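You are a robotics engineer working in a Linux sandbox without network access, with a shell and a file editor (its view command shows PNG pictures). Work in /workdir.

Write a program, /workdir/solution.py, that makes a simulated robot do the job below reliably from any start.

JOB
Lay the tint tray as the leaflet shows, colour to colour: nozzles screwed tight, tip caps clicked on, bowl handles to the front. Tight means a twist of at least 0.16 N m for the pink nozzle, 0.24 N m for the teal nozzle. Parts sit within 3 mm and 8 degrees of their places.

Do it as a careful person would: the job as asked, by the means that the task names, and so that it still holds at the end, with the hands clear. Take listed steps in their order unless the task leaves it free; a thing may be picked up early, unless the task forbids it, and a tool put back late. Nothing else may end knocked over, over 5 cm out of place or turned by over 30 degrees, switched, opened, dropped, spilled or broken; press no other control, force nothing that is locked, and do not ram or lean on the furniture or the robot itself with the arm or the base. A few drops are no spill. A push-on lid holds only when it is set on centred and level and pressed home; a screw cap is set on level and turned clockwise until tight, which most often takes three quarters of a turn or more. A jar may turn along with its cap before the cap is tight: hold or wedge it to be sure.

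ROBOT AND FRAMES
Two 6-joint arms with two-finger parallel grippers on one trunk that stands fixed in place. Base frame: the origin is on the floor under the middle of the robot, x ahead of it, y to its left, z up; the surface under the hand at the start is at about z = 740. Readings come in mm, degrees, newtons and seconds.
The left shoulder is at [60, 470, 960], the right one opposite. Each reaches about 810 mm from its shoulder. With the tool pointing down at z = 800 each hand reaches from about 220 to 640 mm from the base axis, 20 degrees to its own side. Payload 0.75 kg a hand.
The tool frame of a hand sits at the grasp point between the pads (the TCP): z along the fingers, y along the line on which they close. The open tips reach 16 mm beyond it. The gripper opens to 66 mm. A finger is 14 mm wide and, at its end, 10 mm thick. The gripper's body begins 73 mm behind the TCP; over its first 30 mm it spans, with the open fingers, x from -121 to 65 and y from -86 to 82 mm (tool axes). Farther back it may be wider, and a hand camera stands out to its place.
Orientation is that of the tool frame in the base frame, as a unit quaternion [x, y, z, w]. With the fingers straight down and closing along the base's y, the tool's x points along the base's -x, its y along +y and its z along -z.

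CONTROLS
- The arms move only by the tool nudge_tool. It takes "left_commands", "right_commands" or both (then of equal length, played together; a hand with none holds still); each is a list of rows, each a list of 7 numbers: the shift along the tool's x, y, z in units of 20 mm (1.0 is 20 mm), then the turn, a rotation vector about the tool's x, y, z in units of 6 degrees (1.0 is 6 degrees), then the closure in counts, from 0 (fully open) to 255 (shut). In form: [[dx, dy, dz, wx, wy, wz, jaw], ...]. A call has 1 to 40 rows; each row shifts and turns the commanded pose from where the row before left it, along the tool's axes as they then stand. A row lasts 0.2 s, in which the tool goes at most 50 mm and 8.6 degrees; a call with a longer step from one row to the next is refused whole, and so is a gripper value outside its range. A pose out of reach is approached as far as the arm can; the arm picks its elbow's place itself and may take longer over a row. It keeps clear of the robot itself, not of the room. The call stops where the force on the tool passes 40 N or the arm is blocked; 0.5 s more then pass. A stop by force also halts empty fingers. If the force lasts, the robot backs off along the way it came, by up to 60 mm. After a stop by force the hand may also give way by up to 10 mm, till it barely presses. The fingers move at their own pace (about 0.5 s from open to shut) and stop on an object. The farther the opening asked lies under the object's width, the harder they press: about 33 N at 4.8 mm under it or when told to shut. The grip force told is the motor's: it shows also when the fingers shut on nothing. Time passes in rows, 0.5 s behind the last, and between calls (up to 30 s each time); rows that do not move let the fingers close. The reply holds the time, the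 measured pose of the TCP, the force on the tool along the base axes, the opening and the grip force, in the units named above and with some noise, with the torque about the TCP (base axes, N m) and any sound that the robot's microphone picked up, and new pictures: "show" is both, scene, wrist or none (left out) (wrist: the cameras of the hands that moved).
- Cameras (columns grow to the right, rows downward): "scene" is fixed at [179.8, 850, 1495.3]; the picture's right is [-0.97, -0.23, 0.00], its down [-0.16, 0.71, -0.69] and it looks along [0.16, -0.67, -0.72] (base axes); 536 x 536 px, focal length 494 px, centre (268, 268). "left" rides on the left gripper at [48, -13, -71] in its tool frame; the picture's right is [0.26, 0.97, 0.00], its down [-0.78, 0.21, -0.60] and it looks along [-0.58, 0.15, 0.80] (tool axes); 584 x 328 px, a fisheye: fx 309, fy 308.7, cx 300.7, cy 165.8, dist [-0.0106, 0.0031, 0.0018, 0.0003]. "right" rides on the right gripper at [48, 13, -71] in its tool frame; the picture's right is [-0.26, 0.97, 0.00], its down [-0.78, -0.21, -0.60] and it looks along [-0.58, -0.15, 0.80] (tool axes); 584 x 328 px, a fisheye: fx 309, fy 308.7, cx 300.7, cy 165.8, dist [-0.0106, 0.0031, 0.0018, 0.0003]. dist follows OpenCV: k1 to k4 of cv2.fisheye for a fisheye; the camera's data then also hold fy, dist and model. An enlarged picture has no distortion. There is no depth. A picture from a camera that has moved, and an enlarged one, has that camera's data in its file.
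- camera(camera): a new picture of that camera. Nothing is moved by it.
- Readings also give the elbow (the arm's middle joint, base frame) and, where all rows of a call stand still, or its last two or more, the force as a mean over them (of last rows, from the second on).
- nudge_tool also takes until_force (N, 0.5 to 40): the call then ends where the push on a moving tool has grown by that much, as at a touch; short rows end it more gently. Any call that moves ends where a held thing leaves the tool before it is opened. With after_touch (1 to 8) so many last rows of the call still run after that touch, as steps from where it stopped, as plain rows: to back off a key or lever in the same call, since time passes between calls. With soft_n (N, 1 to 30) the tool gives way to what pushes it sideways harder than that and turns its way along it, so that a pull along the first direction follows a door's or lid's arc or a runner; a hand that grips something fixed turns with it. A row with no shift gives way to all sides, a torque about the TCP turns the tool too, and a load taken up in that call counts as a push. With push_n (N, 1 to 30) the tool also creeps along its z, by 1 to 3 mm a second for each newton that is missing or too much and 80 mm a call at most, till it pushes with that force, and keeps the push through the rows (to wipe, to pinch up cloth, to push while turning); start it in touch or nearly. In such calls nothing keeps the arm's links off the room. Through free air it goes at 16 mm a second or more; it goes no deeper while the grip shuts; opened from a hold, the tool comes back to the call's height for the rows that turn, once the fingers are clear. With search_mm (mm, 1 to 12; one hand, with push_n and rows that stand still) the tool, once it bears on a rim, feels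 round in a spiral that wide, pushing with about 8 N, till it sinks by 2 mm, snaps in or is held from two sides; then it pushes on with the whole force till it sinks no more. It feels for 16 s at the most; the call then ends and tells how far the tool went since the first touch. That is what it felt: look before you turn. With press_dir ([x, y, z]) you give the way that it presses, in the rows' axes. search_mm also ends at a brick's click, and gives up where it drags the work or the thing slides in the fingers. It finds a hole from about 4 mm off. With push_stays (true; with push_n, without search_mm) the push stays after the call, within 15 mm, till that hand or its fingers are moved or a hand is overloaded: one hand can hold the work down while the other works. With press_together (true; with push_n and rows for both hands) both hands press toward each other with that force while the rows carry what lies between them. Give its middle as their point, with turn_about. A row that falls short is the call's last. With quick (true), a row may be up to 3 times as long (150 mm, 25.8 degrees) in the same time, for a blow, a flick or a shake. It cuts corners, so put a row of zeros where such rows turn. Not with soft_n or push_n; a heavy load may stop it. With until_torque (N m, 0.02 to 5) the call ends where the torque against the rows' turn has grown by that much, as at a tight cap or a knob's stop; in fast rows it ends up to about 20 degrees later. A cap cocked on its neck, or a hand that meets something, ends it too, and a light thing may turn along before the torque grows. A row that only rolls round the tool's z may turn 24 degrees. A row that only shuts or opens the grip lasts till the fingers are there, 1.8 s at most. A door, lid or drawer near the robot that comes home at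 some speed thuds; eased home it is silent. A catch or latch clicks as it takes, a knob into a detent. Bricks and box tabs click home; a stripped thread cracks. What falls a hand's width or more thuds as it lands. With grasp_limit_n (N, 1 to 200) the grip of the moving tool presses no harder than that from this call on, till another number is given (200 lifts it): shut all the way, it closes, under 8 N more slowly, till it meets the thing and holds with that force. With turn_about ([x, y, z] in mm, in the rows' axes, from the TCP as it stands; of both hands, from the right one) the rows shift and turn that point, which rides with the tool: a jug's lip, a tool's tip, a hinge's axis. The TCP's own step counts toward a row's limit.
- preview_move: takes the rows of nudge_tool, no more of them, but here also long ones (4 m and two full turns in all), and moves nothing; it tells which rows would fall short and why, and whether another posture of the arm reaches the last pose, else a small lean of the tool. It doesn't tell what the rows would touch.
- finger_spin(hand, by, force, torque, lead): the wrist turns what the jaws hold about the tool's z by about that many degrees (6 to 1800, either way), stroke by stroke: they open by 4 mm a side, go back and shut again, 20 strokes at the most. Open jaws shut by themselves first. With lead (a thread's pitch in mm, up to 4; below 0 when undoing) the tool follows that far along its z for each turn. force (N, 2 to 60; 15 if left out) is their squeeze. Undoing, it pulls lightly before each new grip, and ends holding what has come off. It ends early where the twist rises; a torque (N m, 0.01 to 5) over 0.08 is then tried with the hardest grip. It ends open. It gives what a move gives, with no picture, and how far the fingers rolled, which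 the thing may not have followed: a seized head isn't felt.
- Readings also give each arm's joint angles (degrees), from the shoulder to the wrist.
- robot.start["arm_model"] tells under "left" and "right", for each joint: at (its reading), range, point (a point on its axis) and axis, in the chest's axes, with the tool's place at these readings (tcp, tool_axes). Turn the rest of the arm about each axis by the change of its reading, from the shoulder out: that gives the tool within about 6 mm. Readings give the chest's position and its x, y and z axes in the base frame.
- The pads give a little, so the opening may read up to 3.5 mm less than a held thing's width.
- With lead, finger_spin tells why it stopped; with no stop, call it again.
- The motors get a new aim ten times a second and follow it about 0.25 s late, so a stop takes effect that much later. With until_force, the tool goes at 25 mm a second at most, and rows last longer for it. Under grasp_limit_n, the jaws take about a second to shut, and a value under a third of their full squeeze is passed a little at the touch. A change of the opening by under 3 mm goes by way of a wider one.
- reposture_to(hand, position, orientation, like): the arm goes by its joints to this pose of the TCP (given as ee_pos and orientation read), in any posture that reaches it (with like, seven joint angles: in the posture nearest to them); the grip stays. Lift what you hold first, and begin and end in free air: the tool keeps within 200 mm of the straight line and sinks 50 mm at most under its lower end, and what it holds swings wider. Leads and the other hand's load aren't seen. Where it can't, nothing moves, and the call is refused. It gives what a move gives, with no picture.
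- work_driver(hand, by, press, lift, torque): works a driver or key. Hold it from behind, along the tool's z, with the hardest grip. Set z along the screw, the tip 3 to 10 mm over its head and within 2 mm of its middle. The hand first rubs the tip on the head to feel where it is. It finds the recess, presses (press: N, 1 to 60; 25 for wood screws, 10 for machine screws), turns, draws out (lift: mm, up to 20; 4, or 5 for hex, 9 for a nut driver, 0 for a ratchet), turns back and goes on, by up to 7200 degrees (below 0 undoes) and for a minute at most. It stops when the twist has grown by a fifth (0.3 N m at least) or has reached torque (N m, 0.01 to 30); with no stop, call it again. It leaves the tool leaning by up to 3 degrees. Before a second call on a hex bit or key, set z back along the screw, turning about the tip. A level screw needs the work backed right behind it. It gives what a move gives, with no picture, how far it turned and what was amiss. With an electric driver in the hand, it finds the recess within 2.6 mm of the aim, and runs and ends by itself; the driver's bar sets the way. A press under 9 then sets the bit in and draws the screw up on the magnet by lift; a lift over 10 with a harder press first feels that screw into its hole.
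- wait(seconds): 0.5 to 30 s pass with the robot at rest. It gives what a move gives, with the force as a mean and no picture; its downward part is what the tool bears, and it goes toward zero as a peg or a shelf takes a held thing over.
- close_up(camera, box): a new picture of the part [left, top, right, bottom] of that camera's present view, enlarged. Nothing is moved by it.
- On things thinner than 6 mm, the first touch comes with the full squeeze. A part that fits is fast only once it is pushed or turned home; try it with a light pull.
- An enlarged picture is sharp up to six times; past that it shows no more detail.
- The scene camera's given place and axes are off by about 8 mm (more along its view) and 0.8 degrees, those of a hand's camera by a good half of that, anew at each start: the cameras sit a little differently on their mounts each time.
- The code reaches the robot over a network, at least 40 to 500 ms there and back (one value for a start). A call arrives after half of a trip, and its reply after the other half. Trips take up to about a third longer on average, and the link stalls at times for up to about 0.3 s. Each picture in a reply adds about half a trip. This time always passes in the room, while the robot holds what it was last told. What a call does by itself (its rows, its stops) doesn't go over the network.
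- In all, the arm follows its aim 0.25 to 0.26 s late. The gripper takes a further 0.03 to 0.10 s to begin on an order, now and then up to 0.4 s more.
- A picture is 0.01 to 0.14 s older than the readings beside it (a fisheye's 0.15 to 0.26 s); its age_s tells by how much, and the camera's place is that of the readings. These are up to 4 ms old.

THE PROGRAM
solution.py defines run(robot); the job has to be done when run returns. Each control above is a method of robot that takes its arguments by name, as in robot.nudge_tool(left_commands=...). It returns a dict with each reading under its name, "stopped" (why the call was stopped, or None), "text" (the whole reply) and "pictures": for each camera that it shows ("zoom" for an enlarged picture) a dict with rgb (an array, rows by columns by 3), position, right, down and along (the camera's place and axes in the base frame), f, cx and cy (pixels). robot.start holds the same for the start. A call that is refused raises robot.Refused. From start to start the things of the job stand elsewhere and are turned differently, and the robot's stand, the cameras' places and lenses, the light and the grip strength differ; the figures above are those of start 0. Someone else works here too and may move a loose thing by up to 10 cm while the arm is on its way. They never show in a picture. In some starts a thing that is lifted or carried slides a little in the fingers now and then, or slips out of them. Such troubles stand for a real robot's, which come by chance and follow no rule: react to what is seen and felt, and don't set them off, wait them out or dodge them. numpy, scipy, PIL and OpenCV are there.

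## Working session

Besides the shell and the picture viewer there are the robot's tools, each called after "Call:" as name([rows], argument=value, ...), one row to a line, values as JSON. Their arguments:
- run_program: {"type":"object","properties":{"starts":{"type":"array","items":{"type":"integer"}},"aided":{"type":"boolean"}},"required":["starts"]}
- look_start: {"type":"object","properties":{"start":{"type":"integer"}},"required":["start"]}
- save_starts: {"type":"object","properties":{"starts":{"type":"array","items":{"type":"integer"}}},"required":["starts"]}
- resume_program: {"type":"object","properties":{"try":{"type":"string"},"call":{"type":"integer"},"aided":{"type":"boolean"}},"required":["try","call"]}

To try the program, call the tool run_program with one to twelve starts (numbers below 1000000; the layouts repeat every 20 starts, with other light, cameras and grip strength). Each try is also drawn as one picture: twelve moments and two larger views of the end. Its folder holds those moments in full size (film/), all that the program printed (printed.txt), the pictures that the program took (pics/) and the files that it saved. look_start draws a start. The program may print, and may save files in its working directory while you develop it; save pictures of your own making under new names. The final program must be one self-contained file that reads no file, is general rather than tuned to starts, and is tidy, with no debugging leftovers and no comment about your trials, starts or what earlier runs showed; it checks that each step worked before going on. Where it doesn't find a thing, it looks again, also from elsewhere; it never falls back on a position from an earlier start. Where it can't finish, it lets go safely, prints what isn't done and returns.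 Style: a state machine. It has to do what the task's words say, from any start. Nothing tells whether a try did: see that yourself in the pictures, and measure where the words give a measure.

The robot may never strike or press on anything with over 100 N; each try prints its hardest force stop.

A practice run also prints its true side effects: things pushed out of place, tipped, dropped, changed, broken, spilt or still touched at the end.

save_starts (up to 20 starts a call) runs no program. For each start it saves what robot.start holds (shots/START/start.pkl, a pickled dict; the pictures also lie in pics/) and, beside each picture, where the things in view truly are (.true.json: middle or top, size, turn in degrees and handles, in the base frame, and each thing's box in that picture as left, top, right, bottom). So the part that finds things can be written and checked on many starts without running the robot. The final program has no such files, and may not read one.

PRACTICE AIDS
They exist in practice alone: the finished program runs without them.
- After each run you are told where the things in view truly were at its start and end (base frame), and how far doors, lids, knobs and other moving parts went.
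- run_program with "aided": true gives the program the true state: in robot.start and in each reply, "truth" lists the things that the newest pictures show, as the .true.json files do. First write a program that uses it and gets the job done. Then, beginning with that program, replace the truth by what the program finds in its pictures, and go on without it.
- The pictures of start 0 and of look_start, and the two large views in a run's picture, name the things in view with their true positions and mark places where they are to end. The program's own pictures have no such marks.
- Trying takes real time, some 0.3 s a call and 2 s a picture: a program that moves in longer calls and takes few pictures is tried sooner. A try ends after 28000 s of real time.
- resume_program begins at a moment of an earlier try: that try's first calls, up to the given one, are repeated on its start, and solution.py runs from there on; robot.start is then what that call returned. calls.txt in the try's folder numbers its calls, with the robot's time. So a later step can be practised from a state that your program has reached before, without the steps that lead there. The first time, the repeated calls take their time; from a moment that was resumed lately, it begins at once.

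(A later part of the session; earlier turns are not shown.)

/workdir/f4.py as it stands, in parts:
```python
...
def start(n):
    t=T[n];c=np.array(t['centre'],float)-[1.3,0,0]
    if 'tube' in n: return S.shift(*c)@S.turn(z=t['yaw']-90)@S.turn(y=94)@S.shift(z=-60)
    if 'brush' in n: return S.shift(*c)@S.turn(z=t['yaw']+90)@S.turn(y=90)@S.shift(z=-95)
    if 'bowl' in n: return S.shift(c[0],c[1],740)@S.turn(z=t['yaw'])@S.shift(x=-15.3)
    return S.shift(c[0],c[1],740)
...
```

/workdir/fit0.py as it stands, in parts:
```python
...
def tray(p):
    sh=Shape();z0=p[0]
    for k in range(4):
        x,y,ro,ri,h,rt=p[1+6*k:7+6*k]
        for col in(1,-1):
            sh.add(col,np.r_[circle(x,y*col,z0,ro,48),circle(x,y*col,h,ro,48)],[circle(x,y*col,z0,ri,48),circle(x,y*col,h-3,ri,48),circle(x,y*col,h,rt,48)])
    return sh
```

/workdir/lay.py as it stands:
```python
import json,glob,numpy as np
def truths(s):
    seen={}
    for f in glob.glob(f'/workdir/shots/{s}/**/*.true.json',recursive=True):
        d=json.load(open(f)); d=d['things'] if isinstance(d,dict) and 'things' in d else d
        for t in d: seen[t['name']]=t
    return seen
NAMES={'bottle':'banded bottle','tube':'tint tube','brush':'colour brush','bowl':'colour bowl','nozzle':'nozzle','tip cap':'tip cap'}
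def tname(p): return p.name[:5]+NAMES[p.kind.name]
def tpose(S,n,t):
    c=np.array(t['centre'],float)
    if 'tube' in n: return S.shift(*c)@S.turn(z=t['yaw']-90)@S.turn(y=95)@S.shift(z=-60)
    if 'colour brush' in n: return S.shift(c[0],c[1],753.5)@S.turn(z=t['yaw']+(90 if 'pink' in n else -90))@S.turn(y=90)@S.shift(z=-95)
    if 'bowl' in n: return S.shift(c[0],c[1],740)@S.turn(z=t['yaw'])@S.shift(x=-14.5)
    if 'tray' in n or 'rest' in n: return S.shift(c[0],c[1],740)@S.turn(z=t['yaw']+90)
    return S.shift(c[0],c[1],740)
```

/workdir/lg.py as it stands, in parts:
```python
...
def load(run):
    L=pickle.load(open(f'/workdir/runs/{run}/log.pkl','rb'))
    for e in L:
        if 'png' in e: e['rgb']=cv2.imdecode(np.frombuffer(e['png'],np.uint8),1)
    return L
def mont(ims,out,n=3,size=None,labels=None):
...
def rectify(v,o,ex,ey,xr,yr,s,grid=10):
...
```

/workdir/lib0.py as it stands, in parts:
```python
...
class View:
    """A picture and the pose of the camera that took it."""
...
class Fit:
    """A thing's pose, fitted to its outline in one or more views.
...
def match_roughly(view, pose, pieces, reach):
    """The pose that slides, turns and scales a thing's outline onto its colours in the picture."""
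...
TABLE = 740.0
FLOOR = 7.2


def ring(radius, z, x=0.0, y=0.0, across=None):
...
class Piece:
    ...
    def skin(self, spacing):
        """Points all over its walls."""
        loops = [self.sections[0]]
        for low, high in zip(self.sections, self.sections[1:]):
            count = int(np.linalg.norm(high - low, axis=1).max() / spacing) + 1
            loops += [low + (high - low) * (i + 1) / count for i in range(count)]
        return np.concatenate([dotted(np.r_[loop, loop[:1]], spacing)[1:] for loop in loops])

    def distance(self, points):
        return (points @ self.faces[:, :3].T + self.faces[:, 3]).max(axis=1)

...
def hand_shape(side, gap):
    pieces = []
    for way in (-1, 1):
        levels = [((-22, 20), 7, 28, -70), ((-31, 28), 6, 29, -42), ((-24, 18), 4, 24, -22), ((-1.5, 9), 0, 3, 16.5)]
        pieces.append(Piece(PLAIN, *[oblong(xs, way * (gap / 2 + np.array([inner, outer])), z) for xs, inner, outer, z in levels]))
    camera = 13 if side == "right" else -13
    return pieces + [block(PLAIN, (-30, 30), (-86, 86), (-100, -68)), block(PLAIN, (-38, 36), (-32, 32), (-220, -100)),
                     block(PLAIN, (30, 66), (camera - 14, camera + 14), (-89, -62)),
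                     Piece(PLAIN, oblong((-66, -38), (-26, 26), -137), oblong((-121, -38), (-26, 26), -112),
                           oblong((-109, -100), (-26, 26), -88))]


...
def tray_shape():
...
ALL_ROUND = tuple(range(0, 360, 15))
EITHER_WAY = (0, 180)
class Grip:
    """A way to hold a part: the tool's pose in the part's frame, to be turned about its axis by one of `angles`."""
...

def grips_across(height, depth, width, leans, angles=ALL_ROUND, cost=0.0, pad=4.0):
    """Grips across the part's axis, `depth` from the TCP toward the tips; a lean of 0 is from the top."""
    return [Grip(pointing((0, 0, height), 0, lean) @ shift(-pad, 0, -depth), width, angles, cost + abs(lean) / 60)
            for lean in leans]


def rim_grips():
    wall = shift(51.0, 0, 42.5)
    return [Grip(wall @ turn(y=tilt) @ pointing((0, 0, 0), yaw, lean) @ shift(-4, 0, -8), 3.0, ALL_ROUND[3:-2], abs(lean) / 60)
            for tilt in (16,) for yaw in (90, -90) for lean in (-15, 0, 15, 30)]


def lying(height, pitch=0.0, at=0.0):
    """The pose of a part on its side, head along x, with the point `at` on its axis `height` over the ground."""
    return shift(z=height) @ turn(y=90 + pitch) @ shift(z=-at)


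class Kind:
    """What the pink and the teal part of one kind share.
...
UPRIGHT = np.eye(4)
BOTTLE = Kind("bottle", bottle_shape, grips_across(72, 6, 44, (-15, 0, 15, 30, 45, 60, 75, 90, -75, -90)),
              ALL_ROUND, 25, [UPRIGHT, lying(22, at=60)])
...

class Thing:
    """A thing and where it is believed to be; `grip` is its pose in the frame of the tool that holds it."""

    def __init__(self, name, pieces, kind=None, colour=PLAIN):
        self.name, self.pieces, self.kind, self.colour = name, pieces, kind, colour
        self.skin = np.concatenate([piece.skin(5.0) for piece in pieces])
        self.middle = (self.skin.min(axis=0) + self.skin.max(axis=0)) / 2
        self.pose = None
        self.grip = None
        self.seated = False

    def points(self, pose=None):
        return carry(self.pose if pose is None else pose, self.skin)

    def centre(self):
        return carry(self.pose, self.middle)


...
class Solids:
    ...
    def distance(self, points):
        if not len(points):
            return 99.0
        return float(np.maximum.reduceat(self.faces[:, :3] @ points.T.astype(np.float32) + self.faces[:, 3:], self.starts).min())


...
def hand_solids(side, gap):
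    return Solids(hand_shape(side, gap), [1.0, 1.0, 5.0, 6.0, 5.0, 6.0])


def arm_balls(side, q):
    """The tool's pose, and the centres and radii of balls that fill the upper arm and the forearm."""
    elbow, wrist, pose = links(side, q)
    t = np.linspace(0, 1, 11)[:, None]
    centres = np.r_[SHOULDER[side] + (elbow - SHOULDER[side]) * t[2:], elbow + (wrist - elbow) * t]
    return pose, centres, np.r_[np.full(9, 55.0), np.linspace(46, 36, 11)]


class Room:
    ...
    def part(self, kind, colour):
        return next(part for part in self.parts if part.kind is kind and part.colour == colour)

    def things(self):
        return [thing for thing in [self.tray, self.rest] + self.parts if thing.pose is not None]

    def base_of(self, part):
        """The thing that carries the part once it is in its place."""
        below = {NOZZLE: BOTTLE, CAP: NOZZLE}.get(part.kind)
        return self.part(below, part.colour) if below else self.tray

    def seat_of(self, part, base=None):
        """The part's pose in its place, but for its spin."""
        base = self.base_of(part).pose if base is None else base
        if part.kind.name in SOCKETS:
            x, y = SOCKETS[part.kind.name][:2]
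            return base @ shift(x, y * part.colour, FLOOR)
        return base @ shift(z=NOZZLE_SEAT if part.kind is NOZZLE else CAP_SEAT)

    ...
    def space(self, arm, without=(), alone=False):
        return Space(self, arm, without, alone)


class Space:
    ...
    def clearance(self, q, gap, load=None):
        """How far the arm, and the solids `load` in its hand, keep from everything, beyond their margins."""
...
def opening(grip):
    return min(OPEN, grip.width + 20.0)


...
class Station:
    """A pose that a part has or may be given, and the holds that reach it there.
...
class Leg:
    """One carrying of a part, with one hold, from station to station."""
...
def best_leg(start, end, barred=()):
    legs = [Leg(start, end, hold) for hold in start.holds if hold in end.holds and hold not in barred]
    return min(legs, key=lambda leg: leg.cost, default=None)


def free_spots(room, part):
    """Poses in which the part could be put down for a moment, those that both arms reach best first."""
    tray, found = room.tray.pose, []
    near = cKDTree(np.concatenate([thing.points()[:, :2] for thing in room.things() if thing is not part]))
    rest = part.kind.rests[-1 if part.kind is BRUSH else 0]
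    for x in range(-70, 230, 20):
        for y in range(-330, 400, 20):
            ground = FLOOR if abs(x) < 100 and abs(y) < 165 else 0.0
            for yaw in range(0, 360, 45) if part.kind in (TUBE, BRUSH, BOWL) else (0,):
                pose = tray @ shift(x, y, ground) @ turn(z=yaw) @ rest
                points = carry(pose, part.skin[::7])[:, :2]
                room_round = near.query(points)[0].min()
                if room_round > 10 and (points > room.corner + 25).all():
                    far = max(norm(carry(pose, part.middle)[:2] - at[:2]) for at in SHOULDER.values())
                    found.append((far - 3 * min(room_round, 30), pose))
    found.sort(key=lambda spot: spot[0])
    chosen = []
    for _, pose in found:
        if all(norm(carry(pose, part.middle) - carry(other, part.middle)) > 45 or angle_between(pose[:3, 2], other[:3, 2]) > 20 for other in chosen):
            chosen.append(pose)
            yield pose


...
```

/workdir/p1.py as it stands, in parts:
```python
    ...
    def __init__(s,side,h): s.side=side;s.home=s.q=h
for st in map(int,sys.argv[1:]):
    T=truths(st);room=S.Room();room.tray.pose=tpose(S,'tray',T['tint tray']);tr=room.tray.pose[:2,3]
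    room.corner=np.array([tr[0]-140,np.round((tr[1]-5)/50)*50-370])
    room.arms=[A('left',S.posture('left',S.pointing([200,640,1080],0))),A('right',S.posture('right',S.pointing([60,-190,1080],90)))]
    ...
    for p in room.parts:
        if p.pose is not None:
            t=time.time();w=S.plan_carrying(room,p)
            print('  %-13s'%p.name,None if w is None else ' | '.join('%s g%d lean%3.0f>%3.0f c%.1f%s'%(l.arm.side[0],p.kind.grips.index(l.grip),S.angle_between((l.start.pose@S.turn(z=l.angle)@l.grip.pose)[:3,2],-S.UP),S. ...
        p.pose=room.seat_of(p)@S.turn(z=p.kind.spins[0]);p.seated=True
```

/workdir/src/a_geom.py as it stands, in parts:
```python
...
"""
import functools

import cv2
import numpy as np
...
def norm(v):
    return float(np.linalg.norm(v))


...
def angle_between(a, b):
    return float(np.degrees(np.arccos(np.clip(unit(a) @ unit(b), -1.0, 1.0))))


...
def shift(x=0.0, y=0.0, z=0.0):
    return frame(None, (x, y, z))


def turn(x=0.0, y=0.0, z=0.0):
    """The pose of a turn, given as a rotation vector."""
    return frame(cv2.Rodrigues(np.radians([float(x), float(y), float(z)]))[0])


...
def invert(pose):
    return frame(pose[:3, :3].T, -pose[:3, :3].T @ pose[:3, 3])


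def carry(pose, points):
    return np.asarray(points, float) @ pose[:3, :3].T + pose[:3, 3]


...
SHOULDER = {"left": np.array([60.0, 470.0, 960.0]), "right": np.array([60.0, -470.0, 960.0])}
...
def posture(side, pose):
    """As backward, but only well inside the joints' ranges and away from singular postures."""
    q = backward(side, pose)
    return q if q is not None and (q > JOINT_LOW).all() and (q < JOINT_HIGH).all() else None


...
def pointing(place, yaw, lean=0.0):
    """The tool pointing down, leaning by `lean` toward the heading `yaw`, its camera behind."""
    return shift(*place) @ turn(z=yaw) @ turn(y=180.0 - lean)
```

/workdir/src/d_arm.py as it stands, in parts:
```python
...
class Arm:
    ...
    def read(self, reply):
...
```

```bash
cd /workdir && cat > dbg.py <<'E'
import numpy as np,collections
HN=['fingA','fingB','rail','wrist','cam','bracket'];BN=['platform','table','shelf','shelftop','leaflet','trayfloor']
def why(S,room,arm,q,gap,without,alone=True):
    pose,c,r=S.arm_balls(arm.side,q);out=[]
    boxes=room.boxes()
    def bd(P,k):
        b=np.abs(S.carry(boxes[k][0],P))-boxes[k][1];return np.linalg.norm(np.maximum(b,0),axis=1)+np.minimum(b.max(1),0)
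    for n,pc,m in zip(HN,S.hand_shape(arm.side,gap),[1,1,5,6,5,6]):
        P=S.carry(pose,np.r_[pc.skin(24),pc.points])
        for k in range(len(boxes)): out.append((bd(P,k).min()-m,n+'-'+BN[k]))
        for t in room.things():
            if t not in without and t.grip is None: out.append((pc.distance(S.carry(S.invert(pose),t.points())).min()-m,n+'-'+t.name))
    for k in range(len(boxes)): out.append(((bd(c,k)-r).min(),'link-'+BN[k]))
    sp=room.space(arm,without,alone)
    out.append((sp.clearance(q,gap)+.01,'other'))
    return min(out)
def station(S,room,part,pose,spins=(0,),socketed=False):
    lift=(part.kind.sink if socketed else 10)+22
    wo=[part]+([room.base_of(part)] if part.kind in(S.NOZZLE,S.CAP) and socketed else [])
    for arm in room.arms:
        for gi,g in enumerate(part.kind.grips):
            res=[]
            for a in sorted({(a+s)%360 for a in g.angles for s in spins}):
                tool=pose@S.turn(z=a)@g.pose;Q=[S.posture(arm.side,t) for t in(tool,tool@S.shift(z=-45),S.shift(z=lift)@tool)]
                if any(q is None for q in Q): continue
                w=min(why(S,room,arm,q,round(S.opening(g)),wo) for q in Q);res.append((round(w[0],1),w[1],a))
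            if res: print('   ',arm.side,gi,round(S.angle_between(g.pose[:3,2],-S.UP)),len(res),[(float(a),b,c) for a,b,c in sorted(res)[::-1][:3]])
E
python - <<'E'
s=open('/workdir/p1.py').read()
s=s.replace("for st in map(int,sys.argv[1:]):","import os,dbg\nWHY=os.environ.get('WHY','').split(',')\nfor st in map(int,sys.argv[1:]):")
s=s.replace("        if p.pose is not None:\n","        if p.pose is not None and p.name in WHY:\n            print(p.name,'here',S.carry(p.pose,p.middle).round());dbg.station(S,room,p,p.pose);print('  goal');dbg.station(S,room,p,room.seat_of(p),p.kind.spins,True)\n        elif p.pose is not None and WHY==['']:\n")
open('/workdir/p1.py','w').write(s)
E
export OMP_NUM_THREADS=1 OPENBLAS_NUM_THREADS=1; (WHY="pink tube,pink brush" timeout 500 python p1.py 14 > /tmp/o1 2>&1 & WHY="teal nozzle,teal tube" timeout 500 python p1.py 0 > /tmp/o2 2>&1; wait); cat /tmp/o1 /tmp/o2
```

```text
START 14 [420.  47.]
pink tube here [ 331. -213.  750.]
    right 0 55 3 [(-7.7, 'fingA-table', 15), (-24.6, 'wrist-shelf', 0), (-52.3, 'wrist-shelf', 345)]
    right 1 65 3 [(-7.9, 'fingA-table', 15), (-21.0, 'wrist-shelf', 0), (-37.2, 'bracket-shelf', 345)]
    right 2 75 2 [(-15.2, 'bracket-shelf', 0), (-20.5, 'bracket-shelf', 345)]
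    right 3 90 3 [(-0.2, 'fingA-table', 0), (-6.9, 'fingB-table', 345), (-6.9, 'fingA-table', 15)]
    right 4 60 2 [(-22.0, 'wrist-shelf', 180), (-32.2, 'link-shelf', 165)]
    right 5 75 2 [(-0.9, 'fingA-table', 180), (-7.5, 'fingA-table', 165)]
    right 6 55 3 [(-9.7, 'bracket-shelf', 15), (-26.4, 'wrist-shelf', 0), (-67.1, 'wrist-shelf', 345)]
    right 7 65 3 [(-7.9, 'fingA-table', 15), (-22.8, 'wrist-shelf', 0), (-42.8, 'bracket-shelf', 345)]
    right 8 75 2 [(-16.9, 'bracket-shelf', 0), (-37.0, 'bracket-shelf', 345)]
    right 9 90 3 [(-6.2, 'bracket-shelf', 0), (-6.6, 'fingB-table', 345), (-6.6, 'fingA-table', 15)]
    right 10 60 2 [(-23.8, 'wrist-shelf', 180), (-44.3, 'link-shelf', 165)]
    right 11 75 2 [(-0.5, 'fingA-table', 180), (-7.4, 'fingA-table', 165)]
    right 12 0 1 [(-48.5, 'link-shelf', 0)]
    right 13 15 1 [(-44.4, 'rail-shelf', 0)]
    right 14 30 1 [(-43.5, 'rail-shelf', 0)]
    right 15 45 1 [(-32.3, 'wrist-shelf', 0)]
  goal
    left 0 55 3 [(13.9, 'fingA-tray', 270), (13.3, 'fingB-tray', 285), (8.7, 'fingA-tray', 255)]
    left 1 65 3 [(9.8, 'cam-teal bowl', 270), (3.1, 'fingA-tray', 255), (2.7, 'cam-teal bowl', 285)]
    left 2 75 3 [(4.9, 'cam-tray', 270), (0.7, 'fingA-tray', 255), (-3.3, 'cam-teal bowl', 285)]
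    left 3 90 2 [(-24.6, 'wrist-pink bowl', 255), (-26.2, 'wrist-teal bowl', 270)]
    left 4 60 3 [(-6.2, 'bracket-pink bowl', 75), (-7.8, 'bracket-teal bowl', 90), (-19.5, 'bracket-teal bowl', 105)]
    left 5 75 3 [(-36.7, 'bracket-table', 105), (-36.7, 'bracket-table', 90), (-36.7, 'bracket-table', 75)]
    left 6 55 3 [(20.4, 'fingA-pink bottle', 270), (19.8, 'fingB-pink bottle', 255), (18.1, 'fingA-pink bottle', 285)]
    left 7 65 3 [(19.3, 'fingA-tray', 255), (17.9, 'cam-teal bowl', 270), (17.0, 'cam-teal bowl', 285)]
    left 8 75 3 [(10.5, 'cam-tray', 255), (8.0, 'cam-teal bowl', 270), (-5.1, 'cam-teal bowl', 285)]
    left 9 90 3 [(-13.8, 'wrist-teal bowl', 270), (-14.4, 'wrist-teal bowl', 285), (-14.4, 'wrist-pink bowl', 255)]
    left 10 60 3 [(-6.2, 'bracket-pink bowl', 75), (-7.5, 'bracket-teal bowl', 90), (-16.0, 'bracket-teal bowl', 105)]
    left 11 75 3 [(-20.2, 'bracket-table', 90), (-20.2, 'bracket-table', 75), (-21.9, 'bracket-teal bowl', 105)]
    left 12 0 2 [(11.9, 'rail-pink tip cap', 270), (5.0, 'cam-pink tip cap', 90)]
    left 13 15 2 [(23.7, 'fingA-pink nozzle', 270), (-7.2, 'cam-pink tip cap', 90)]
    left 14 30 1 [(22.7, 'fingA-pink bottle', 270)]
    left 15 45 1 [(20.7, 'fingA-pink bottle', 270)]
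    right 7 65 1 [(-24.1, 'wrist-teal nozzle', 75)]
    right 10 60 1 [(-24.1, 'wrist-teal nozzle', 255)]
pink brush here [577.  85. 753.]
    left 3 90 3 [(-28.4, 'wrist-pink tip cap', 30), (-31.4, 'wrist-pink bottle', 60), (-37.2, 'wrist-pink nozzle', 45)]
    left 6 90 3 [(-33.2, 'wrist-pink tip cap', 210), (-34.6, 'wrist-pink bottle', 240), (-54.4, 'rail-table', 255)]
  goal
    left 0 55 14 [(29.0, 'fingA-pink tube', 285), (27.2, 'cam-teal bowl', 270), (26.2, 'fingB-pink tube', 255)]
    left 1 65 12 [(25.9, 'fingB-pink tube', 255), (22.9, 'fingA-pink tube', 300), (22.6, 'fingB-pink tube', 240)]
    left 2 75 11 [(22.9, 'cam-pink bowl', 225), (22.7, 'cam-pink bowl', 240), (21.3, 'cam-teal bowl', 255)]
    left 3 90 8 [(13.6, 'wrist-pink bowl', 255), (8.9, 'cam-pink bowl', 240), (7.3, 'fingA-pink tube', 15)]
    left 4 60 13 [(20.0, 'fingB-pink tube', 165), (12.5, 'fingB-pink tube', 180), (6.7, 'bracket-teal bowl', 120)]
    left 5 75 10 [(-0.3, 'bracket-pink bowl', 75), (-6.5, 'bracket-tray', 180), (-6.7, 'bracket-tray', 165)]
    left 6 90 10 [(-27.8, 'bracket-table', 225), (-27.8, 'bracket-table', 210), (-27.8, 'bracket-table', 195)]
    left 7 0 2 [(27.5, 'fingB-pink tube', 180), (27.5, 'fingA-pink tube', 0)]
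    left 8 15 2 [(25.9, 'fingB-pink tube', 180), (25.3, 'fingA-pink tube', 0)]
    left 9 30 1 [(25.5, 'fingA-pink tube', 0)]
START 0 [331. 198.]
teal nozzle here [ 456. -110.  765.]
    left 4 45 4 [(-1.1, 'fingA-table', 330), (-1.1, 'fingA-table', 315), (-1.6, 'cam-pink tip cap', 285)]
    left 5 60 3 [(-14.5, 'cam-table', 330), (-14.5, 'cam-table', 315), (-14.5, 'cam-table', 285)]
    left 6 75 1 [(-37.7, 'cam-table', 315)]
    left 8 60 3 [(-44.1, 'bracket-table', 150), (-44.1, 'bracket-table', 135), (-44.1, 'bracket-table', 105)]
    left 9 75 1 [(-73.6, 'bracket-table', 135)]
    right 0 15 20 [(-47.6, 'link-shelf', 135), (-51.3, 'link-shelf', 150), (-51.7, 'link-shelf', 120)]
    right 1 0 23 [(-74.1, 'link-shelf', 90), (-74.1, 'link-shelf', 75), (-74.2, 'link-shelf', 105)]
    right 2 15 22 [(-49.9, 'link-shelf', 315), (-53.0, 'link-shelf', 300), (-53.8, 'link-shelf', 330)]
    right 3 30 14 [(-27.2, 'link-shelf', 315), (-27.7, 'link-shelf', 330), (-31.2, 'link-shelf', 345)]
    right 4 45 12 [(-1.1, 'fingA-table', 330), (-2.6, 'link-shelf', 345), (-4.9, 'cam-pink tip cap', 315)]
    right 5 60 9 [(-14.5, 'cam-table', 345), (-14.5, 'cam-table', 330), (-14.5, 'cam-table', 0)]
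    right 6 75 6 [(-37.7, 'cam-table', 345), (-37.7, 'cam-table', 330), (-37.7, 'cam-table', 0)]
    right 7 90 2 [(-58.0, 'cam-table', 0), (-196.2, 'link-shelf', 90)]
    right 8 60 10 [(-44.1, 'bracket-table', 195), (-44.1, 'bracket-table', 180), (-44.1, 'bracket-table', 165)]
    right 9 75 8 [(-60.2, 'bracket-table', 195), (-60.6, 'rail-shelf', 210), (-73.6, 'bracket-table', 180)]
    right 10 90 6 [(-59.0, 'rail-shelf', 210), (-66.3, 'bracket-table', 195), (-75.0, 'bracket-table', 180)]
  goal
    left 0 15 23 [(41.2, 'fingA-pink bottle', 270), (38.9, 'fingB-pink bottle', 285), (38.9, 'fingA-pink bottle', 255)]
    left 1 0 23 [(34.5, 'rail-pink nozzle', 90), (31.7, 'rail-pink nozzle', 105), (31.7, 'rail-pink nozzle', 75)]
    left 2 15 22 [(43.8, 'fingA-pink nozzle', 90), (41.6, 'fingB-pink nozzle', 75), (41.6, 'fingA-pink nozzle', 105)]
    left 3 30 22 [(40.9, 'fingA-pink bottle', 90), (38.5, 'fingB-pink bottle', 75), (38.5, 'fingA-pink bottle', 105)]
    left 4 45 16 [(39.9, 'fingB-pink bottle', 75), (33.8, 'fingB-pink nozzle', 60), (24.7, 'fingB-pink nozzle', 45)]
    left 5 60 14 [(29.5, 'cam-tray', 60), (24.4, 'fingB-pink nozzle', 45), (23.2, 'fingB-pink nozzle', 30)]
    left 6 75 12 [(18.8, 'wrist-platform', 45), (16.5, 'cam-tray', 60), (2.8, 'wrist-platform', 30)]
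    left 7 90 8 [(7.7, 'link-platform', 45), (-12.7, 'fingA-pink nozzle', 240), (-12.8, 'fingA-pink bottle', 225)]
    left 8 60 14 [(29.9, 'fingA-pink nozzle', 240), (25.9, 'fingA-pink nozzle', 225), (23.9, 'fingA-pink bottle', 210)]
    left 9 75 14 [(6.1, 'bracket-tray', 240), (5.9, 'bracket-tray', 225), (-3.9, 'wrist-platform', 210)]
    left 10 90 12 [(-14.4, 'bracket-tray', 60), (-17.2, 'rail-pink bottle', 105), (-19.0, 'bracket-pink brush', 45)]
    right 4 45 4 [(24.7, 'fingB-pink nozzle', 45), (21.9, 'link-shelf', 60), (20.4, 'fingB-pink nozzle', 30)]
    right 5 60 4 [(24.4, 'fingB-pink nozzle', 45), (23.2, 'fingB-pink nozzle', 30), (-14.6, 'link-shelf', 75)]
    right 6 75 4 [(18.8, 'wrist-platform', 45), (2.8, 'wrist-platform', 30), (-20.9, 'link-shelf', 75)]
    right 7 90 4 [(11.3, 'link-platform', 45), (-25.6, 'link-shelf', 75), (-28.6, 'link-platform', 30)]
    right 8 60 4 [(25.9, 'fingA-pink nozzle', 225), (23.9, 'fingA-pink bottle', 210), (-15.1, 'link-shelf', 255)]
    right 9 75 4 [(5.9, 'bracket-tray', 225), (-3.9, 'wrist-platform', 210), (-21.5, 'link-shelf', 255)]
    right 10 90 3 [(-21.5, 'bracket-tray', 225), (-25.5, 'link-shelf', 255), (-28.6, 'link-platform', 210)]
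teal tube here [313. -88. 750.]
    right 0 55 3 [(-62.0, 'bracket-shelf', 15), (-84.1, 'wrist-shelf', 0), (-94.7, 'link-shelf', 345)]
    right 1 65 2 [(-68.0, 'bracket-shelf', 0), (-79.8, 'link-shelf', 345)]
    right 2 75 2 [(-51.4, 'bracket-shelf', 0), (-63.3, 'link-shelf', 345)]
    right 3 90 3 [(-18.9, 'bracket-shelf', 15), (-19.0, 'bracket-shelf', 0), (-46.0, 'link-shelf', 345)]
    right 4 60 2 [(-63.0, 'link-shelf', 180), (-85.5, 'link-shelf', 165)]
    right 5 75 2 [(-39.1, 'link-shelf', 180), (-63.1, 'link-shelf', 165)]
    right 6 55 3 [(-67.8, 'bracket-shelf', 15), (-86.3, 'wrist-shelf', 0), (-108.3, 'link-shelf', 345)]
    right 7 65 2 [(-79.4, 'bracket-shelf', 0), (-90.6, 'link-shelf', 345)]
    right 8 75 2 [(-68.0, 'bracket-shelf', 0), (-74.1, 'link-shelf', 345)]
    right 9 90 3 [(-32.9, 'bracket-shelf', 15), (-33.9, 'bracket-shelf', 0), (-46.5, 'link-shelf', 345)]
    right 10 60 2 [(-76.4, 'wrist-shelf', 180), (-95.6, 'link-shelf', 165)]
    right 11 75 2 [(-40.9, 'link-shelf', 180), (-68.4, 'link-shelf', 165)]
    right 12 0 1 [(-121.5, 'link-shelf', 0)]
    right 13 15 1 [(-101.0, 'link-shelf', 0)]
    right 14 30 1 [(-90.7, 'wrist-shelf', 0)]
    right 15 45 1 [(-89.2, 'wrist-shelf', 0)]
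  goal
    left 0 55 3 [(-20.8, 'rail-teal nozzle', 255), (-22.8, 'wrist-pink nozzle', 285), (-37.7, 'wrist-pink tip cap', 270)]
    left 1 65 3 [(-21.0, 'rail-pink nozzle', 255), (-24.7, 'wrist-pink bottle', 285), (-37.7, 'wrist-pink tip cap', 270)]
    left 2 75 2 [(-23.0, 'wrist-pink bottle', 255), (-38.0, 'wrist-pink tube', 270)]
    left 3 90 2 [(-22.4, 'wrist-pink bottle', 255), (-38.0, 'wrist-pink tube', 270)]
    left 4 60 3 [(-20.9, 'rail-pink bottle', 75), (-24.1, 'wrist-pink nozzle', 105), (-37.6, 'wrist-pink tip cap', 90)]
    left 5 75 3 [(-36.7, 'bracket-table', 105), (-36.7, 'bracket-table', 75), (-38.0, 'wrist-pink tube', 90)]
    left 6 55 3 [(-20.2, 'rail-pink tip cap', 285), (-20.8, 'rail-pink tip cap', 255), (-37.7, 'wrist-pink tip cap', 270)]
    left 7 65 3 [(-21.0, 'rail-pink tip cap', 255), (-24.1, 'wrist-pink nozzle', 285), (-38.0, 'wrist-pink nozzle', 270)]
    left 8 75 2 [(-22.4, 'wrist-pink bottle', 255), (-38.0, 'wrist-pink tube', 270)]
    left 9 90 2 [(-22.4, 'wrist-pink bottle', 255), (-38.0, 'wrist-pink tube', 270)]
    left 10 60 3 [(-20.9, 'rail-pink nozzle', 75), (-24.1, 'wrist-pink nozzle', 105), (-38.0, 'wrist-pink nozzle', 90)]
    left 11 75 3 [(-22.4, 'wrist-pink bottle', 75), (-28.2, 'wrist-pink bottle', 105), (-38.0, 'wrist-pink tube', 90)]
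    left 12 0 2 [(11.9, 'rail-teal tip cap', 90), (5.0, 'cam-teal tip cap', 270)]
    left 13 15 2 [(23.7, 'fingB-teal nozzle', 90), (-8.8, 'cam-teal tip cap', 270)]
    left 14 30 1 [(-9.6, 'rail-teal tip cap', 270)]
    left 15 45 1 [(-15.2, 'rail-teal tip cap', 270)]
    right 0 55 3 [(-34.5, 'link-shelf', 75), (-56.9, 'link-shelf', 90), (-71.0, 'link-shelf', 105)]
    right 1 65 3 [(-42.8, 'link-shelf', 75), (-65.4, 'link-shelf', 90), (-79.6, 'link-shelf', 105)]
    right 2 75 2 [(-45.5, 'link-shelf', 75), (-69.0, 'link-shelf', 90)]
    right 3 90 1 [(-49.7, 'link-shelf', 75)]
    right 4 60 3 [(-40.8, 'link-shelf', 255), (-63.3, 'link-shelf', 270), (-77.3, 'link-shelf', 285)]
    right 5 75 2 [(-45.5, 'link-shelf', 255), (-69.2, 'link-shelf', 270)]
    right 6 55 3 [(-37.9, 'link-shelf', 75), (-60.5, 'link-shelf', 90), (-73.8, 'link-shelf', 105)]
    right 7 65 3 [(-42.7, 'link-shelf', 75), (-67.8, 'link-shelf', 90), (-82.4, 'link-shelf', 105)]
    right 8 75 2 [(-48.0, 'link-shelf', 75), (-72.6, 'link-shelf', 90)]
    right 9 90 2 [(-47.6, 'link-shelf', 75), (-73.8, 'link-shelf', 90)]
    right 10 60 3 [(-41.4, 'link-shelf', 255), (-65.3, 'link-shelf', 270), (-80.2, 'link-shelf', 285)]
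    right 11 75 2 [(-49.1, 'link-shelf', 255), (-72.8, 'link-shelf', 270)]
    right 15 45 1 [(-48.3, 'link-shelf', 90)]
```

```bash
cd /workdir && cat > r1.py <<'E'
from lg import *
from lay import *
import lib0 as S,pickle
ims=[];lab=[]
for st in (0,4,8,9,10,19,15,17,18,11,12,1):
    d=pickle.load(open(f'shots/{st}/start.pkl','rb'));T=truths(st);tray=tpose(S,'tray',T['tint tray'])
    v=S.View(d['pictures']['scene']);pc=S.tray_shape()
    r=S.match_roughly(v,tray,pc,15);F=S.Fit([v],pc,r,[8,8,8,1,1,1],about=v.pose,reaches=(4,3,2))
    v.pose=tray@S.invert(F.pose)@v.pose
    ims.append(rectify(v,[0,0,740],[0,-1,0],[1,0,0],(-tray[1,3]-100,-tray[1,3]+500),(120,620),.73,50));lab.append(f'{st} {tray[:2,3]} {F.support:.2f}')
mont(ims,'pics/a.png',4,labels=lab)
E
python r1.py
```

```text
(no output)
```

View /workdir/pics/a.png

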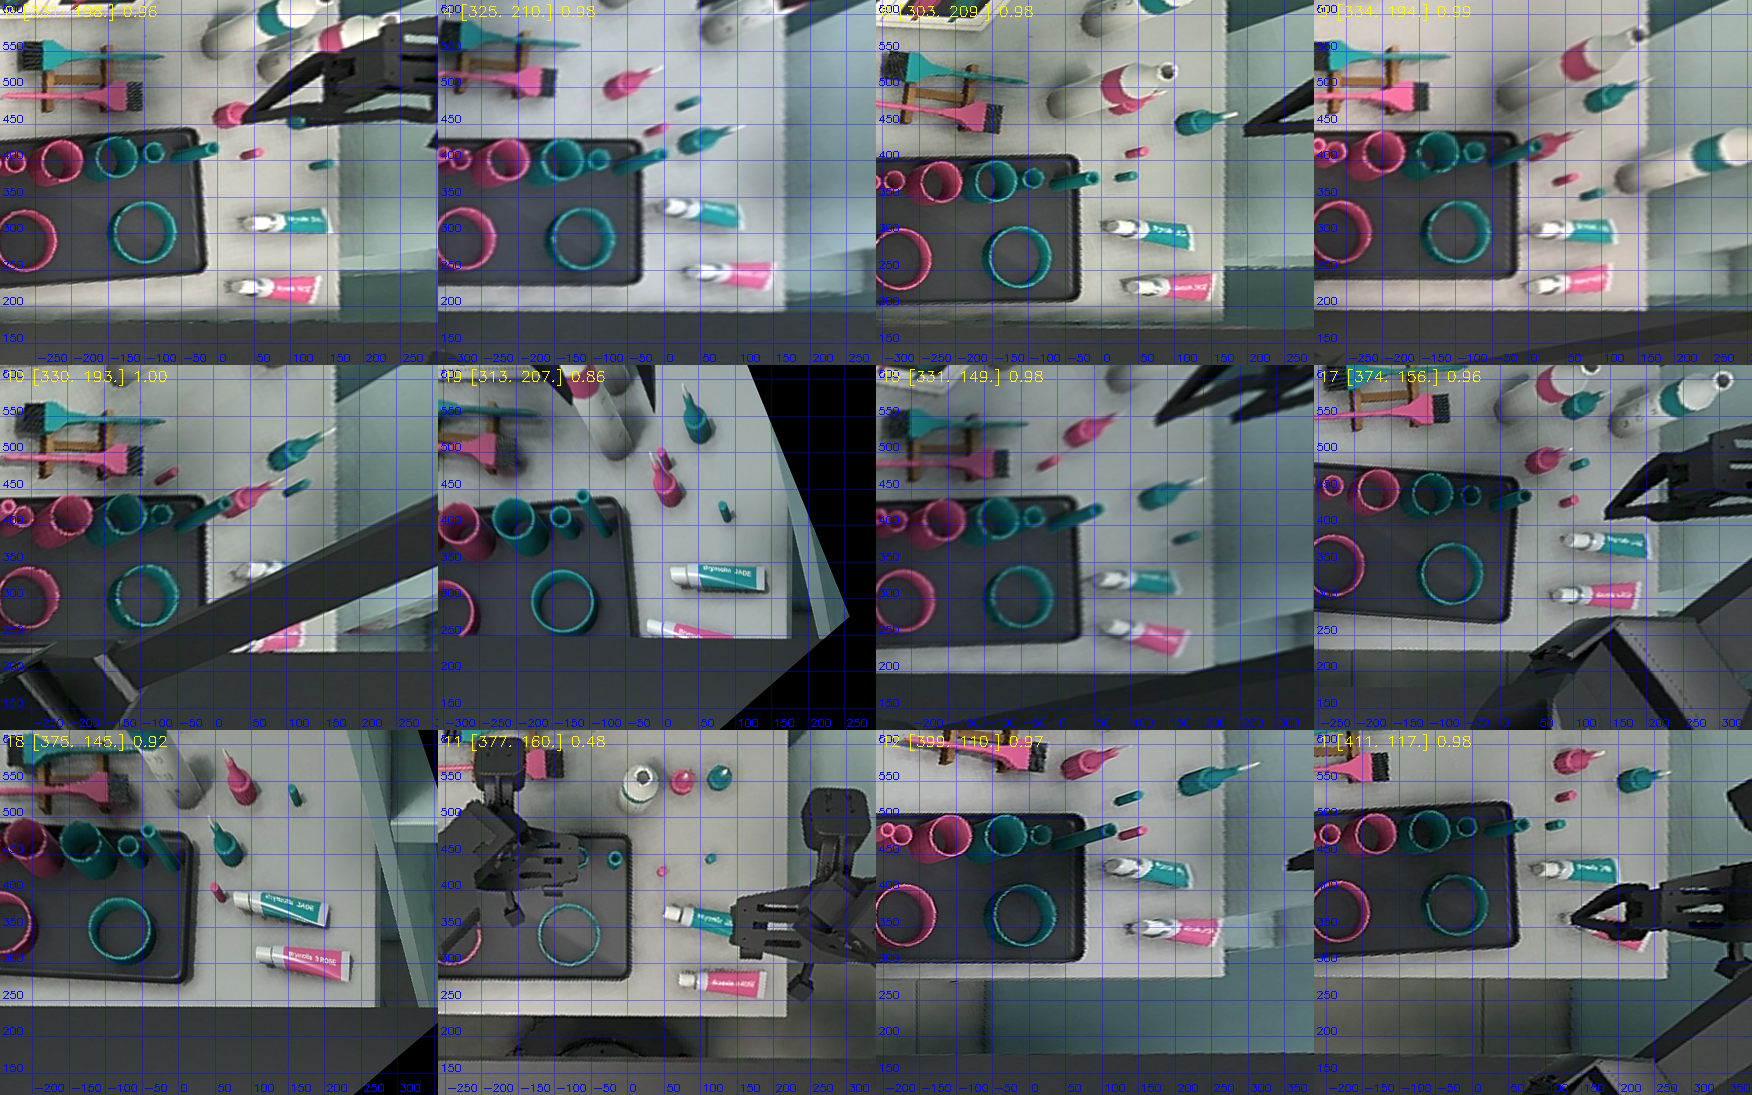

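```bash
cd /workdir && python - <<'E'
s=open('src/d_parts.py').read()
a=s.index('def grips_across');b=s.index('def rim_grips')
s=s[:a]+'''def grips_across(height, past, width, leans, angles=ALL_ROUND, cost=0.0, pad=4.0):
    """Grips across the part's axis at this height, the tips reaching `past` it.

    A lean of 0 is from the top; above 0 the camera is on the side of the part's foot.
    """
    return [Grip(pointing((0, 0, height), 0, lean) @ shift(-pad, 0, past - FINGERTIP), width, angles, cost + min(abs(lean), 90) / 90)
            for lean in leans]


'''+s[b:]
a=s.index('BOTTLE = Kind');b=s.index('class Thing')
s=s[:a]+'''SIDELONG = (55, 65, 75, 90, 105, 120, 135, -60, -75, -90, -105, -120, -135)
ASKEW = (0, 15, 165, 180, 195, 345)
BOTTLE = Kind("bottle", bottle_shape, grips_across(72, 11, 44, (-15, 0, 15, 30, 45) + SIDELONG), ALL_ROUND, 25,
              [UPRIGHT, lying(22, at=60)])
NOZZLE = Kind("nozzle", nozzle_shape,
              grips_across(10.5, 8, 31, (-15, 0, 15, 30), pad=2.5) + grips_across(11.5, 6, 31, (40, 50), cost=0.3)
              + grips_across(9, 7, 31, SIDELONG, cost=0.6),
              ALL_ROUND, 14, [UPRIGHT, lying(15.5, at=15), lying(15.5, 23, at=17)])
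CAP = Kind("tip cap", cap_shape,
           grips_across(11, 7, 12, (-15, 0, 15, 30, 40, 50)) + grips_across(10, 3.5, 12, (65, 75, 90, 105, 120, -60, -75, -90, -120), cost=0.6)
           + grips_across(9, 5, 12, (135, 150, 165), cost=0.6),
           ALL_ROUND, 12, [UPRIGHT, lying(6, at=9), shift(z=18) @ turn(x=180)])
TUBE = Kind("tube", tube_shape,
            grips_across(52, 7, 28, SIDELONG, EITHER_WAY, 0.1) + grips_across(66, 6, 30, SIDELONG[:4], EITHER_WAY, 0.2)
            + grips_across(45, 3.5, 27, SIDELONG, ASKEW, 0.7) + grips_across(98, 10, 34, (0, 15, 30, 45), EITHER_WAY),
            (90, 270), 18, [lying(10.3, 5, at=60)])
BRUSH = Kind("brush", brush_shape,
             grips_across(96, 6.5, 6.7, SIDELONG) + grips_across(96, 1.8, 6.7, (60, 75, 90, -75), EITHER_WAY, 0.8)
             + grips_across(157, 8, 39, (0, 15, 30, 45), EITHER_WAY),
             EITHER_WAY, 45, [lying(13.5, at=107), lying(3.4, at=107)])
BOWL = Kind("bowl", bowl_shape, rim_grips(), (180,), 11, [UPRIGHT])


'''+s[b:]
open('src/d_parts.py','w').write(s)
s=open('src/c_shapes.py').read()
s=s.replace("FLOOR = 7.2\n","FLOOR = 7.2\nFINGERTIP = 16.5\n").replace("0, 3, 16.5)","0, 3, FINGERTIP)")
open('src/c_shapes.py','w').write(s)
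s=open('src/e_room.py').read()
s=s.replace("np.r_[np.full(9, 55.0), np.linspace(46, 36, 11)]","np.r_[np.full(9, 48.0), np.linspace(42, 34, 11)]").replace("[1.0, 1.0, 5.0, 6.0, 5.0, 6.0]","[0.0, 0.0, 4.0, 4.0, 4.0, 4.0]")
open('src/e_room.py','w').write(s)
s=open('src/f_plan.py').read()
s=s.replace("grip.width + 20.0","grip.width + 16.0")
a=s.index('def free_spots')
s=s[:a]+'''def free_spots(room, part, arms):
    """Poses in which the part could be put down for a moment, the handiest for these arms first."""
    tray, found, chosen = room.tray.pose, [], []
    near = cKDTree(np.concatenate([thing.points()[:, :2] for thing in room.things() if thing is not part]))
    rest = part.kind.rests[-1 if part.kind is BRUSH else 0]
    for x, y, yaw in itertools.product(range(-110, 230, 15), range(-330, 460, 15), range(0, 360, 45) if part.kind in (TUBE, BRUSH, BOWL) else (0,)):
        pose = tray @ shift(x, y, FLOOR if abs(x) < 100 and abs(y) < 165 else 0.0) @ turn(z=yaw) @ rest
        points = carry(pose, part.skin[::11])[:, :2]
        gap = near.query(points)[0].min()
        if gap > 8 and (points > room.corner + 25).all():
            far = [norm(points.mean(axis=0) - SHOULDER[arm.side][:2]) for arm in arms]
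            found.append((max(np.abs(np.subtract(far, 430)).max(), 60) - 3 * min(gap, 40), pose))
    for _, pose in sorted(found, key=lambda spot: spot[0]):
        middle = carry(pose, part.middle)
        if all(norm(middle - carry(other, part.middle)) > 50 or norm(pose[:3, :3] - other[:3, :3]) > 0.5 for other in chosen):
            chosen.append(pose)
            yield pose


def plan_carrying(room, part, barred=()):
    """The legs of the cheapest way to bring the part to its place, with regrips where one hold won't do."""
    kind, seat = part.kind, room.seat_of(part)
    here = Station(room, part, part.pose, socketed=part.seated)
    goal = Station(room, part, seat, kind.spins, socketed=True)
    unturned = Station(room, part, seat, ALL_ROUND, socketed=True) if kind in (TUBE, BRUSH) else None

    @functools.lru_cache(maxsize=None)
    def turning(spin):
        return best_leg(Station(room, part, seat @ turn(z=spin), socketed=True), goal)

    def finish(start, barred=()):
        ways = [[best_leg(start, goal, barred)]]
        if unturned and not start.socketed:
            legs = [Leg(start, unturned, hold) for hold in start.holds if hold in unturned.holds and hold not in barred]
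            ways += [[leg, turning(leg.spin % 180)] for leg in sorted(legs, key=lambda leg: leg.cost)[:3]]
        return [way for way in ways if all(way)]

    def cost(way):
        return sum(leg.cost for leg in way) + (0 if way[-1].end is goal else 20)

    ways = finish(here, barred)
    if here.holds and goal.holds and not part.seated:
        arms = {min(station.holds, key=station.holds.get)[0] for station in (here, goal)}
        for count, pose in enumerate(itertools.islice(free_spots(room, part, arms), 48)):
            if ways and min(map(cost, ways)) < 6.0 + count / 2:
                break
            spot = Station(room, part, pose, ALL_ROUND if kind in (BOTTLE, NOZZLE, CAP) else (0,))
            first = best_leg(here, spot, barred)
            if first:
                ways += [[first] + way for way in finish(spot) + [[]]]
    return min(ways, key=cost, default=None)


'''
open('src/f_plan.py','w').write(s)
s=open('src/a_geom.py').read()
s=s.replace("import functools\n","import functools\nimport itertools\n")
open('src/a_geom.py','w').write(s)
s=open('p1.py').read()
s=s.replace("tr[0]-140,","180+50*np.round((tr[0]-322)/50),").replace("'%.0fs'%(time.time()-t)","'%.0fs'%(time.time()-t),'' if w and w[-1].end.socketed else 'FAIL'")
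open('p1.py','w').write(s)
s=open('dbg.py').read().replace('[1,1,5,6,5,6]','[0,0,4,4,4,4]');open('dbg.py','w').write(s)
E
cat > mk.sh <<'E'
cat src/a_geom.py src/b_view.py src/c_shapes.py src/d_parts.py src/e_room.py src/f_plan.py > lib0.py
E
sh mk.sh; export OMP_NUM_THREADS=1 OPENBLAS_NUM_THREADS=1; (timeout 560 python p1.py 14 7 13 2 > /tmp/o1 2>&1 & timeout 560 python p1.py 0 8 4 9 > /tmp/o2 2>&1; wait); cat /tmp/o1 /tmp/o2
```

```text
START 14 [420.  47.]
  pink bottle   r g4 lean 45> 45 c2.5 1s 
  teal bottle   r g3 lean 30> 30 c1.8 1s 
  pink nozzle   r g4 lean 40> 40 c3.7 1s 
  teal nozzle   r g3 lean 30> 30 c2.9 1s 
  pink tip cap  r g4 lean 40> 40 c2.7 1s 
  teal tip cap  r g3 lean 30> 30 c2.5 1s 
  pink tube     r g26 lean  5>  5 c3.3 @69,-254 5s FAIL
  teal tube     r g9 lean  5>  5 c3.4 @-80,-285 | r g0 lean 40> 55 c3.5 | r g31 lean 15> 15 c2.0 3s 
  pink brush    None 1s FAIL
  teal brush    None 1s FAIL
  pink bowl     l g5 lean 16> 16 c2.2 2s 
  teal bowl     l g1 lean 16> 16 c2.3 2s 
START 7 [472.  57.]
  pink bottle   r g4 lean 45> 45 c3.7 1s 
  teal bottle   r g3 lean 30> 30 c2.2 1s 
  pink nozzle   r g3 lean 30> 30 c4.0 @-50,0 | l g0 lean 15> 15 c2.4 2s 
  teal nozzle   r g3 lean 30> 30 c3.3 1s 
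  pink tip cap  r g1 lean  0>  0 c2.3 @-35,-75 | l g2 lean 15> 15 c2.1 1s 
  teal tip cap  r g4 lean 40> 40 c2.7 1s 
  pink tube     r g26 lean  5>  5 c3.2 @-80,-225 3s FAIL
  teal tube     r g20 lean  5>  5 c3.2 @-80,-300 | r g17 lean 40> 55 c3.9 2s 
  pink brush    None 1s FAIL
  teal brush    None 1s FAIL
  pink bowl     l g5 lean 16> 16 c2.3 2s 
  teal bowl     l g1 lean 16> 16 c2.3 2s 
START 13 [410.  57.]
  pink bottle   r g4 lean 45> 45 c2.5 1s 
  teal bottle   r g4 lean 45> 45 c2.5 1s 
  pink nozzle   r g4 lean 40> 40 c3.0 1s 
  teal nozzle   r g3 lean 30> 30 c2.9 1s 
  pink tip cap  r g4 lean 40> 40 c3.0 1s 
  teal tip cap  r g3 lean 30> 30 c2.5 1s 
  pink tube     r g24 lean 35> 35 c4.3 @-20,0 | l g1 lean 30> 65 c3.6 3s 
  teal tube     r g20 lean  5>  5 c3.2 @-49,-300 | r g17 lean 40> 55 c4.5 3s 
  pink brush    None 1s FAIL
  teal brush    None 1s FAIL
  pink bowl     l g5 lean 16> 16 c2.2 2s 
  teal bowl     l g2 lean 22> 22 c2.5 2s 
START 2 [353.  56.]
  pink bottle   r g4 lean 45> 45 c2.5 1s 
  teal bottle   r g2 lean 15> 15 c1.8 1s 
  pink nozzle   r g3 lean 30> 30 c2.9 1s 
  teal nozzle   r g0 lean 15> 15 c2.4 1s 
  pink tip cap  r g3 lean 30> 30 c2.5 1s 
  teal tip cap  r g0 lean 15> 15 c2.2 1s 
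  pink tube     r g26 lean  5>  5 c3.3 @130,-210 4s FAIL
  teal tube     r g26 lean  5>  5 c3.3 @-34,-255 | r g1 lean 30> 65 c3.6 | r g30 lean  0>  0 c1.5 3s 
  pink brush    l g3 lean  0> 90 c3.7 | l g17 lean  0>  0 c1.5 2s 
  teal brush    l g7 lean 33> 60 c3.6 2s 
  pink bowl     l g5 lean 16> 16 c2.2 2s 
  teal bowl     l g6 lean 22> 22 c2.5 2s 
START 0 [331. 198.]
  pink bottle   l g4 lean 45> 45 c2.7 1s 
  teal bottle   l g3 lean 30> 30 c2.0 1s 
  pink nozzle   l g0 lean 15> 15 c2.3 1s 
  teal nozzle   l g4 lean 40> 40 c3.3 1s 
  pink tip cap  l g2 lean 15> 15 c2.1 1s 
  teal tip cap  l g4 lean 40> 40 c3.1 1s 
  pink tube     None 1s FAIL
  teal tube     l g21 lean 10> 10 c3.4 @84,450 | l g0 lean 40> 55 c3.2 | l g30 lean  0>  0 c1.5 3s 
  pink brush    l g2 lean 21> 75 c4.6 | l g17 lean  0>  0 c1.5 3s 
  teal brush    l g0 lean 38> 55 c4.1 3s 
  pink bowl     l g1 lean 16> 16 c2.3 2s 
  teal bowl     l g2 lean 22> 22 c2.6 2s 
START 8 [303. 209.]
  pink bottle   l g2 lean 15> 15 c1.7 1s 
  teal bottle   l g4 lean 45> 45 c2.4 1s 
  pink nozzle   l g4 lean 40> 40 c2.9 1s 
  teal nozzle   l g4 lean 40> 40 c3.3 1s 
  pink tip cap  l g2 lean 15> 15 c2.1 1s 
  teal tip cap  l g1 lean  0>  0 c1.9 1s 
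  pink tube     None 1s FAIL
  teal tube     l g20 lean  5>  5 c3.7 @-34,-225 | l g1 lean 30> 65 c5.0 | l g30 lean  0>  0 c1.5 4s 
  pink brush    l g2 lean 21> 75 c3.5 | l g17 lean  0>  0 c1.5 3s 
  teal brush    l g0 lean 38> 55 c3.9 3s 
  pink bowl     l g4 lean 22> 22 c6.0 2s 
  teal bowl     l g6 lean 22> 22 c2.7 2s 
START 4 [325. 210.]
  pink bottle   l g6 lean 65> 65 c4.6 1s 
  teal bottle   l g4 lean 45> 45 c2.4 1s 
  pink nozzle   l g0 lean 15> 15 c2.3 1s 
  teal nozzle   l g0 lean 15> 15 c2.3 1s 
  pink tip cap  l g1 lean  0>  0 c2.0 1s 
  teal tip cap  l g3 lean 30> 30 c2.6 1s 
  pink tube     l g21 lean 18> 18 c6.0 @55,450 | l g0 lean 40> 55 c3.2 4s 
  teal tube     l g26 lean  5>  5 c3.3 @55,450 | l g0 lean 40> 55 c3.2 | l g30 lean  0>  0 c1.5 3s 
  pink brush    l g2 lean 15> 75 c2.8 | l g17 lean  0>  0 c1.5 3s 
  teal brush    l g0 lean 38> 55 c3.8 3s 
  pink bowl     l g6 lean 22> 22 c2.5 2s 
  teal bowl     l g0 lean 22> 22 c2.4 2s 
START 9 [334. 194.]
  pink bottle   l g2 lean 15> 15 c1.7 1s 
  teal bottle   l g4 lean 45> 45 c2.4 1s 
  pink nozzle   l g0 lean 15> 15 c2.4 1s 
  teal nozzle   l g4 lean 40> 40 c3.4 1s 
  pink tip cap  l g2 lean 15> 15 c2.1 1s 
  teal tip cap  l g2 lean 15> 15 c2.1 1s 
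  pink tube     None 1s FAIL
  teal tube     l g26 lean  5>  5 c3.3 @55,450 | l g0 lean 40> 55 c3.2 | l g30 lean  0>  0 c1.5 3s 
  pink brush    l g2 lean 21> 75 c4.1 | l g17 lean  0>  0 c1.5 3s 
  teal brush    l g1 lean 25> 65 c3.6 3s 
  pink bowl     l g1 lean 16> 16 c2.3 2s 
  teal bowl     l g2 lean 22> 22 c2.6 2s 
```

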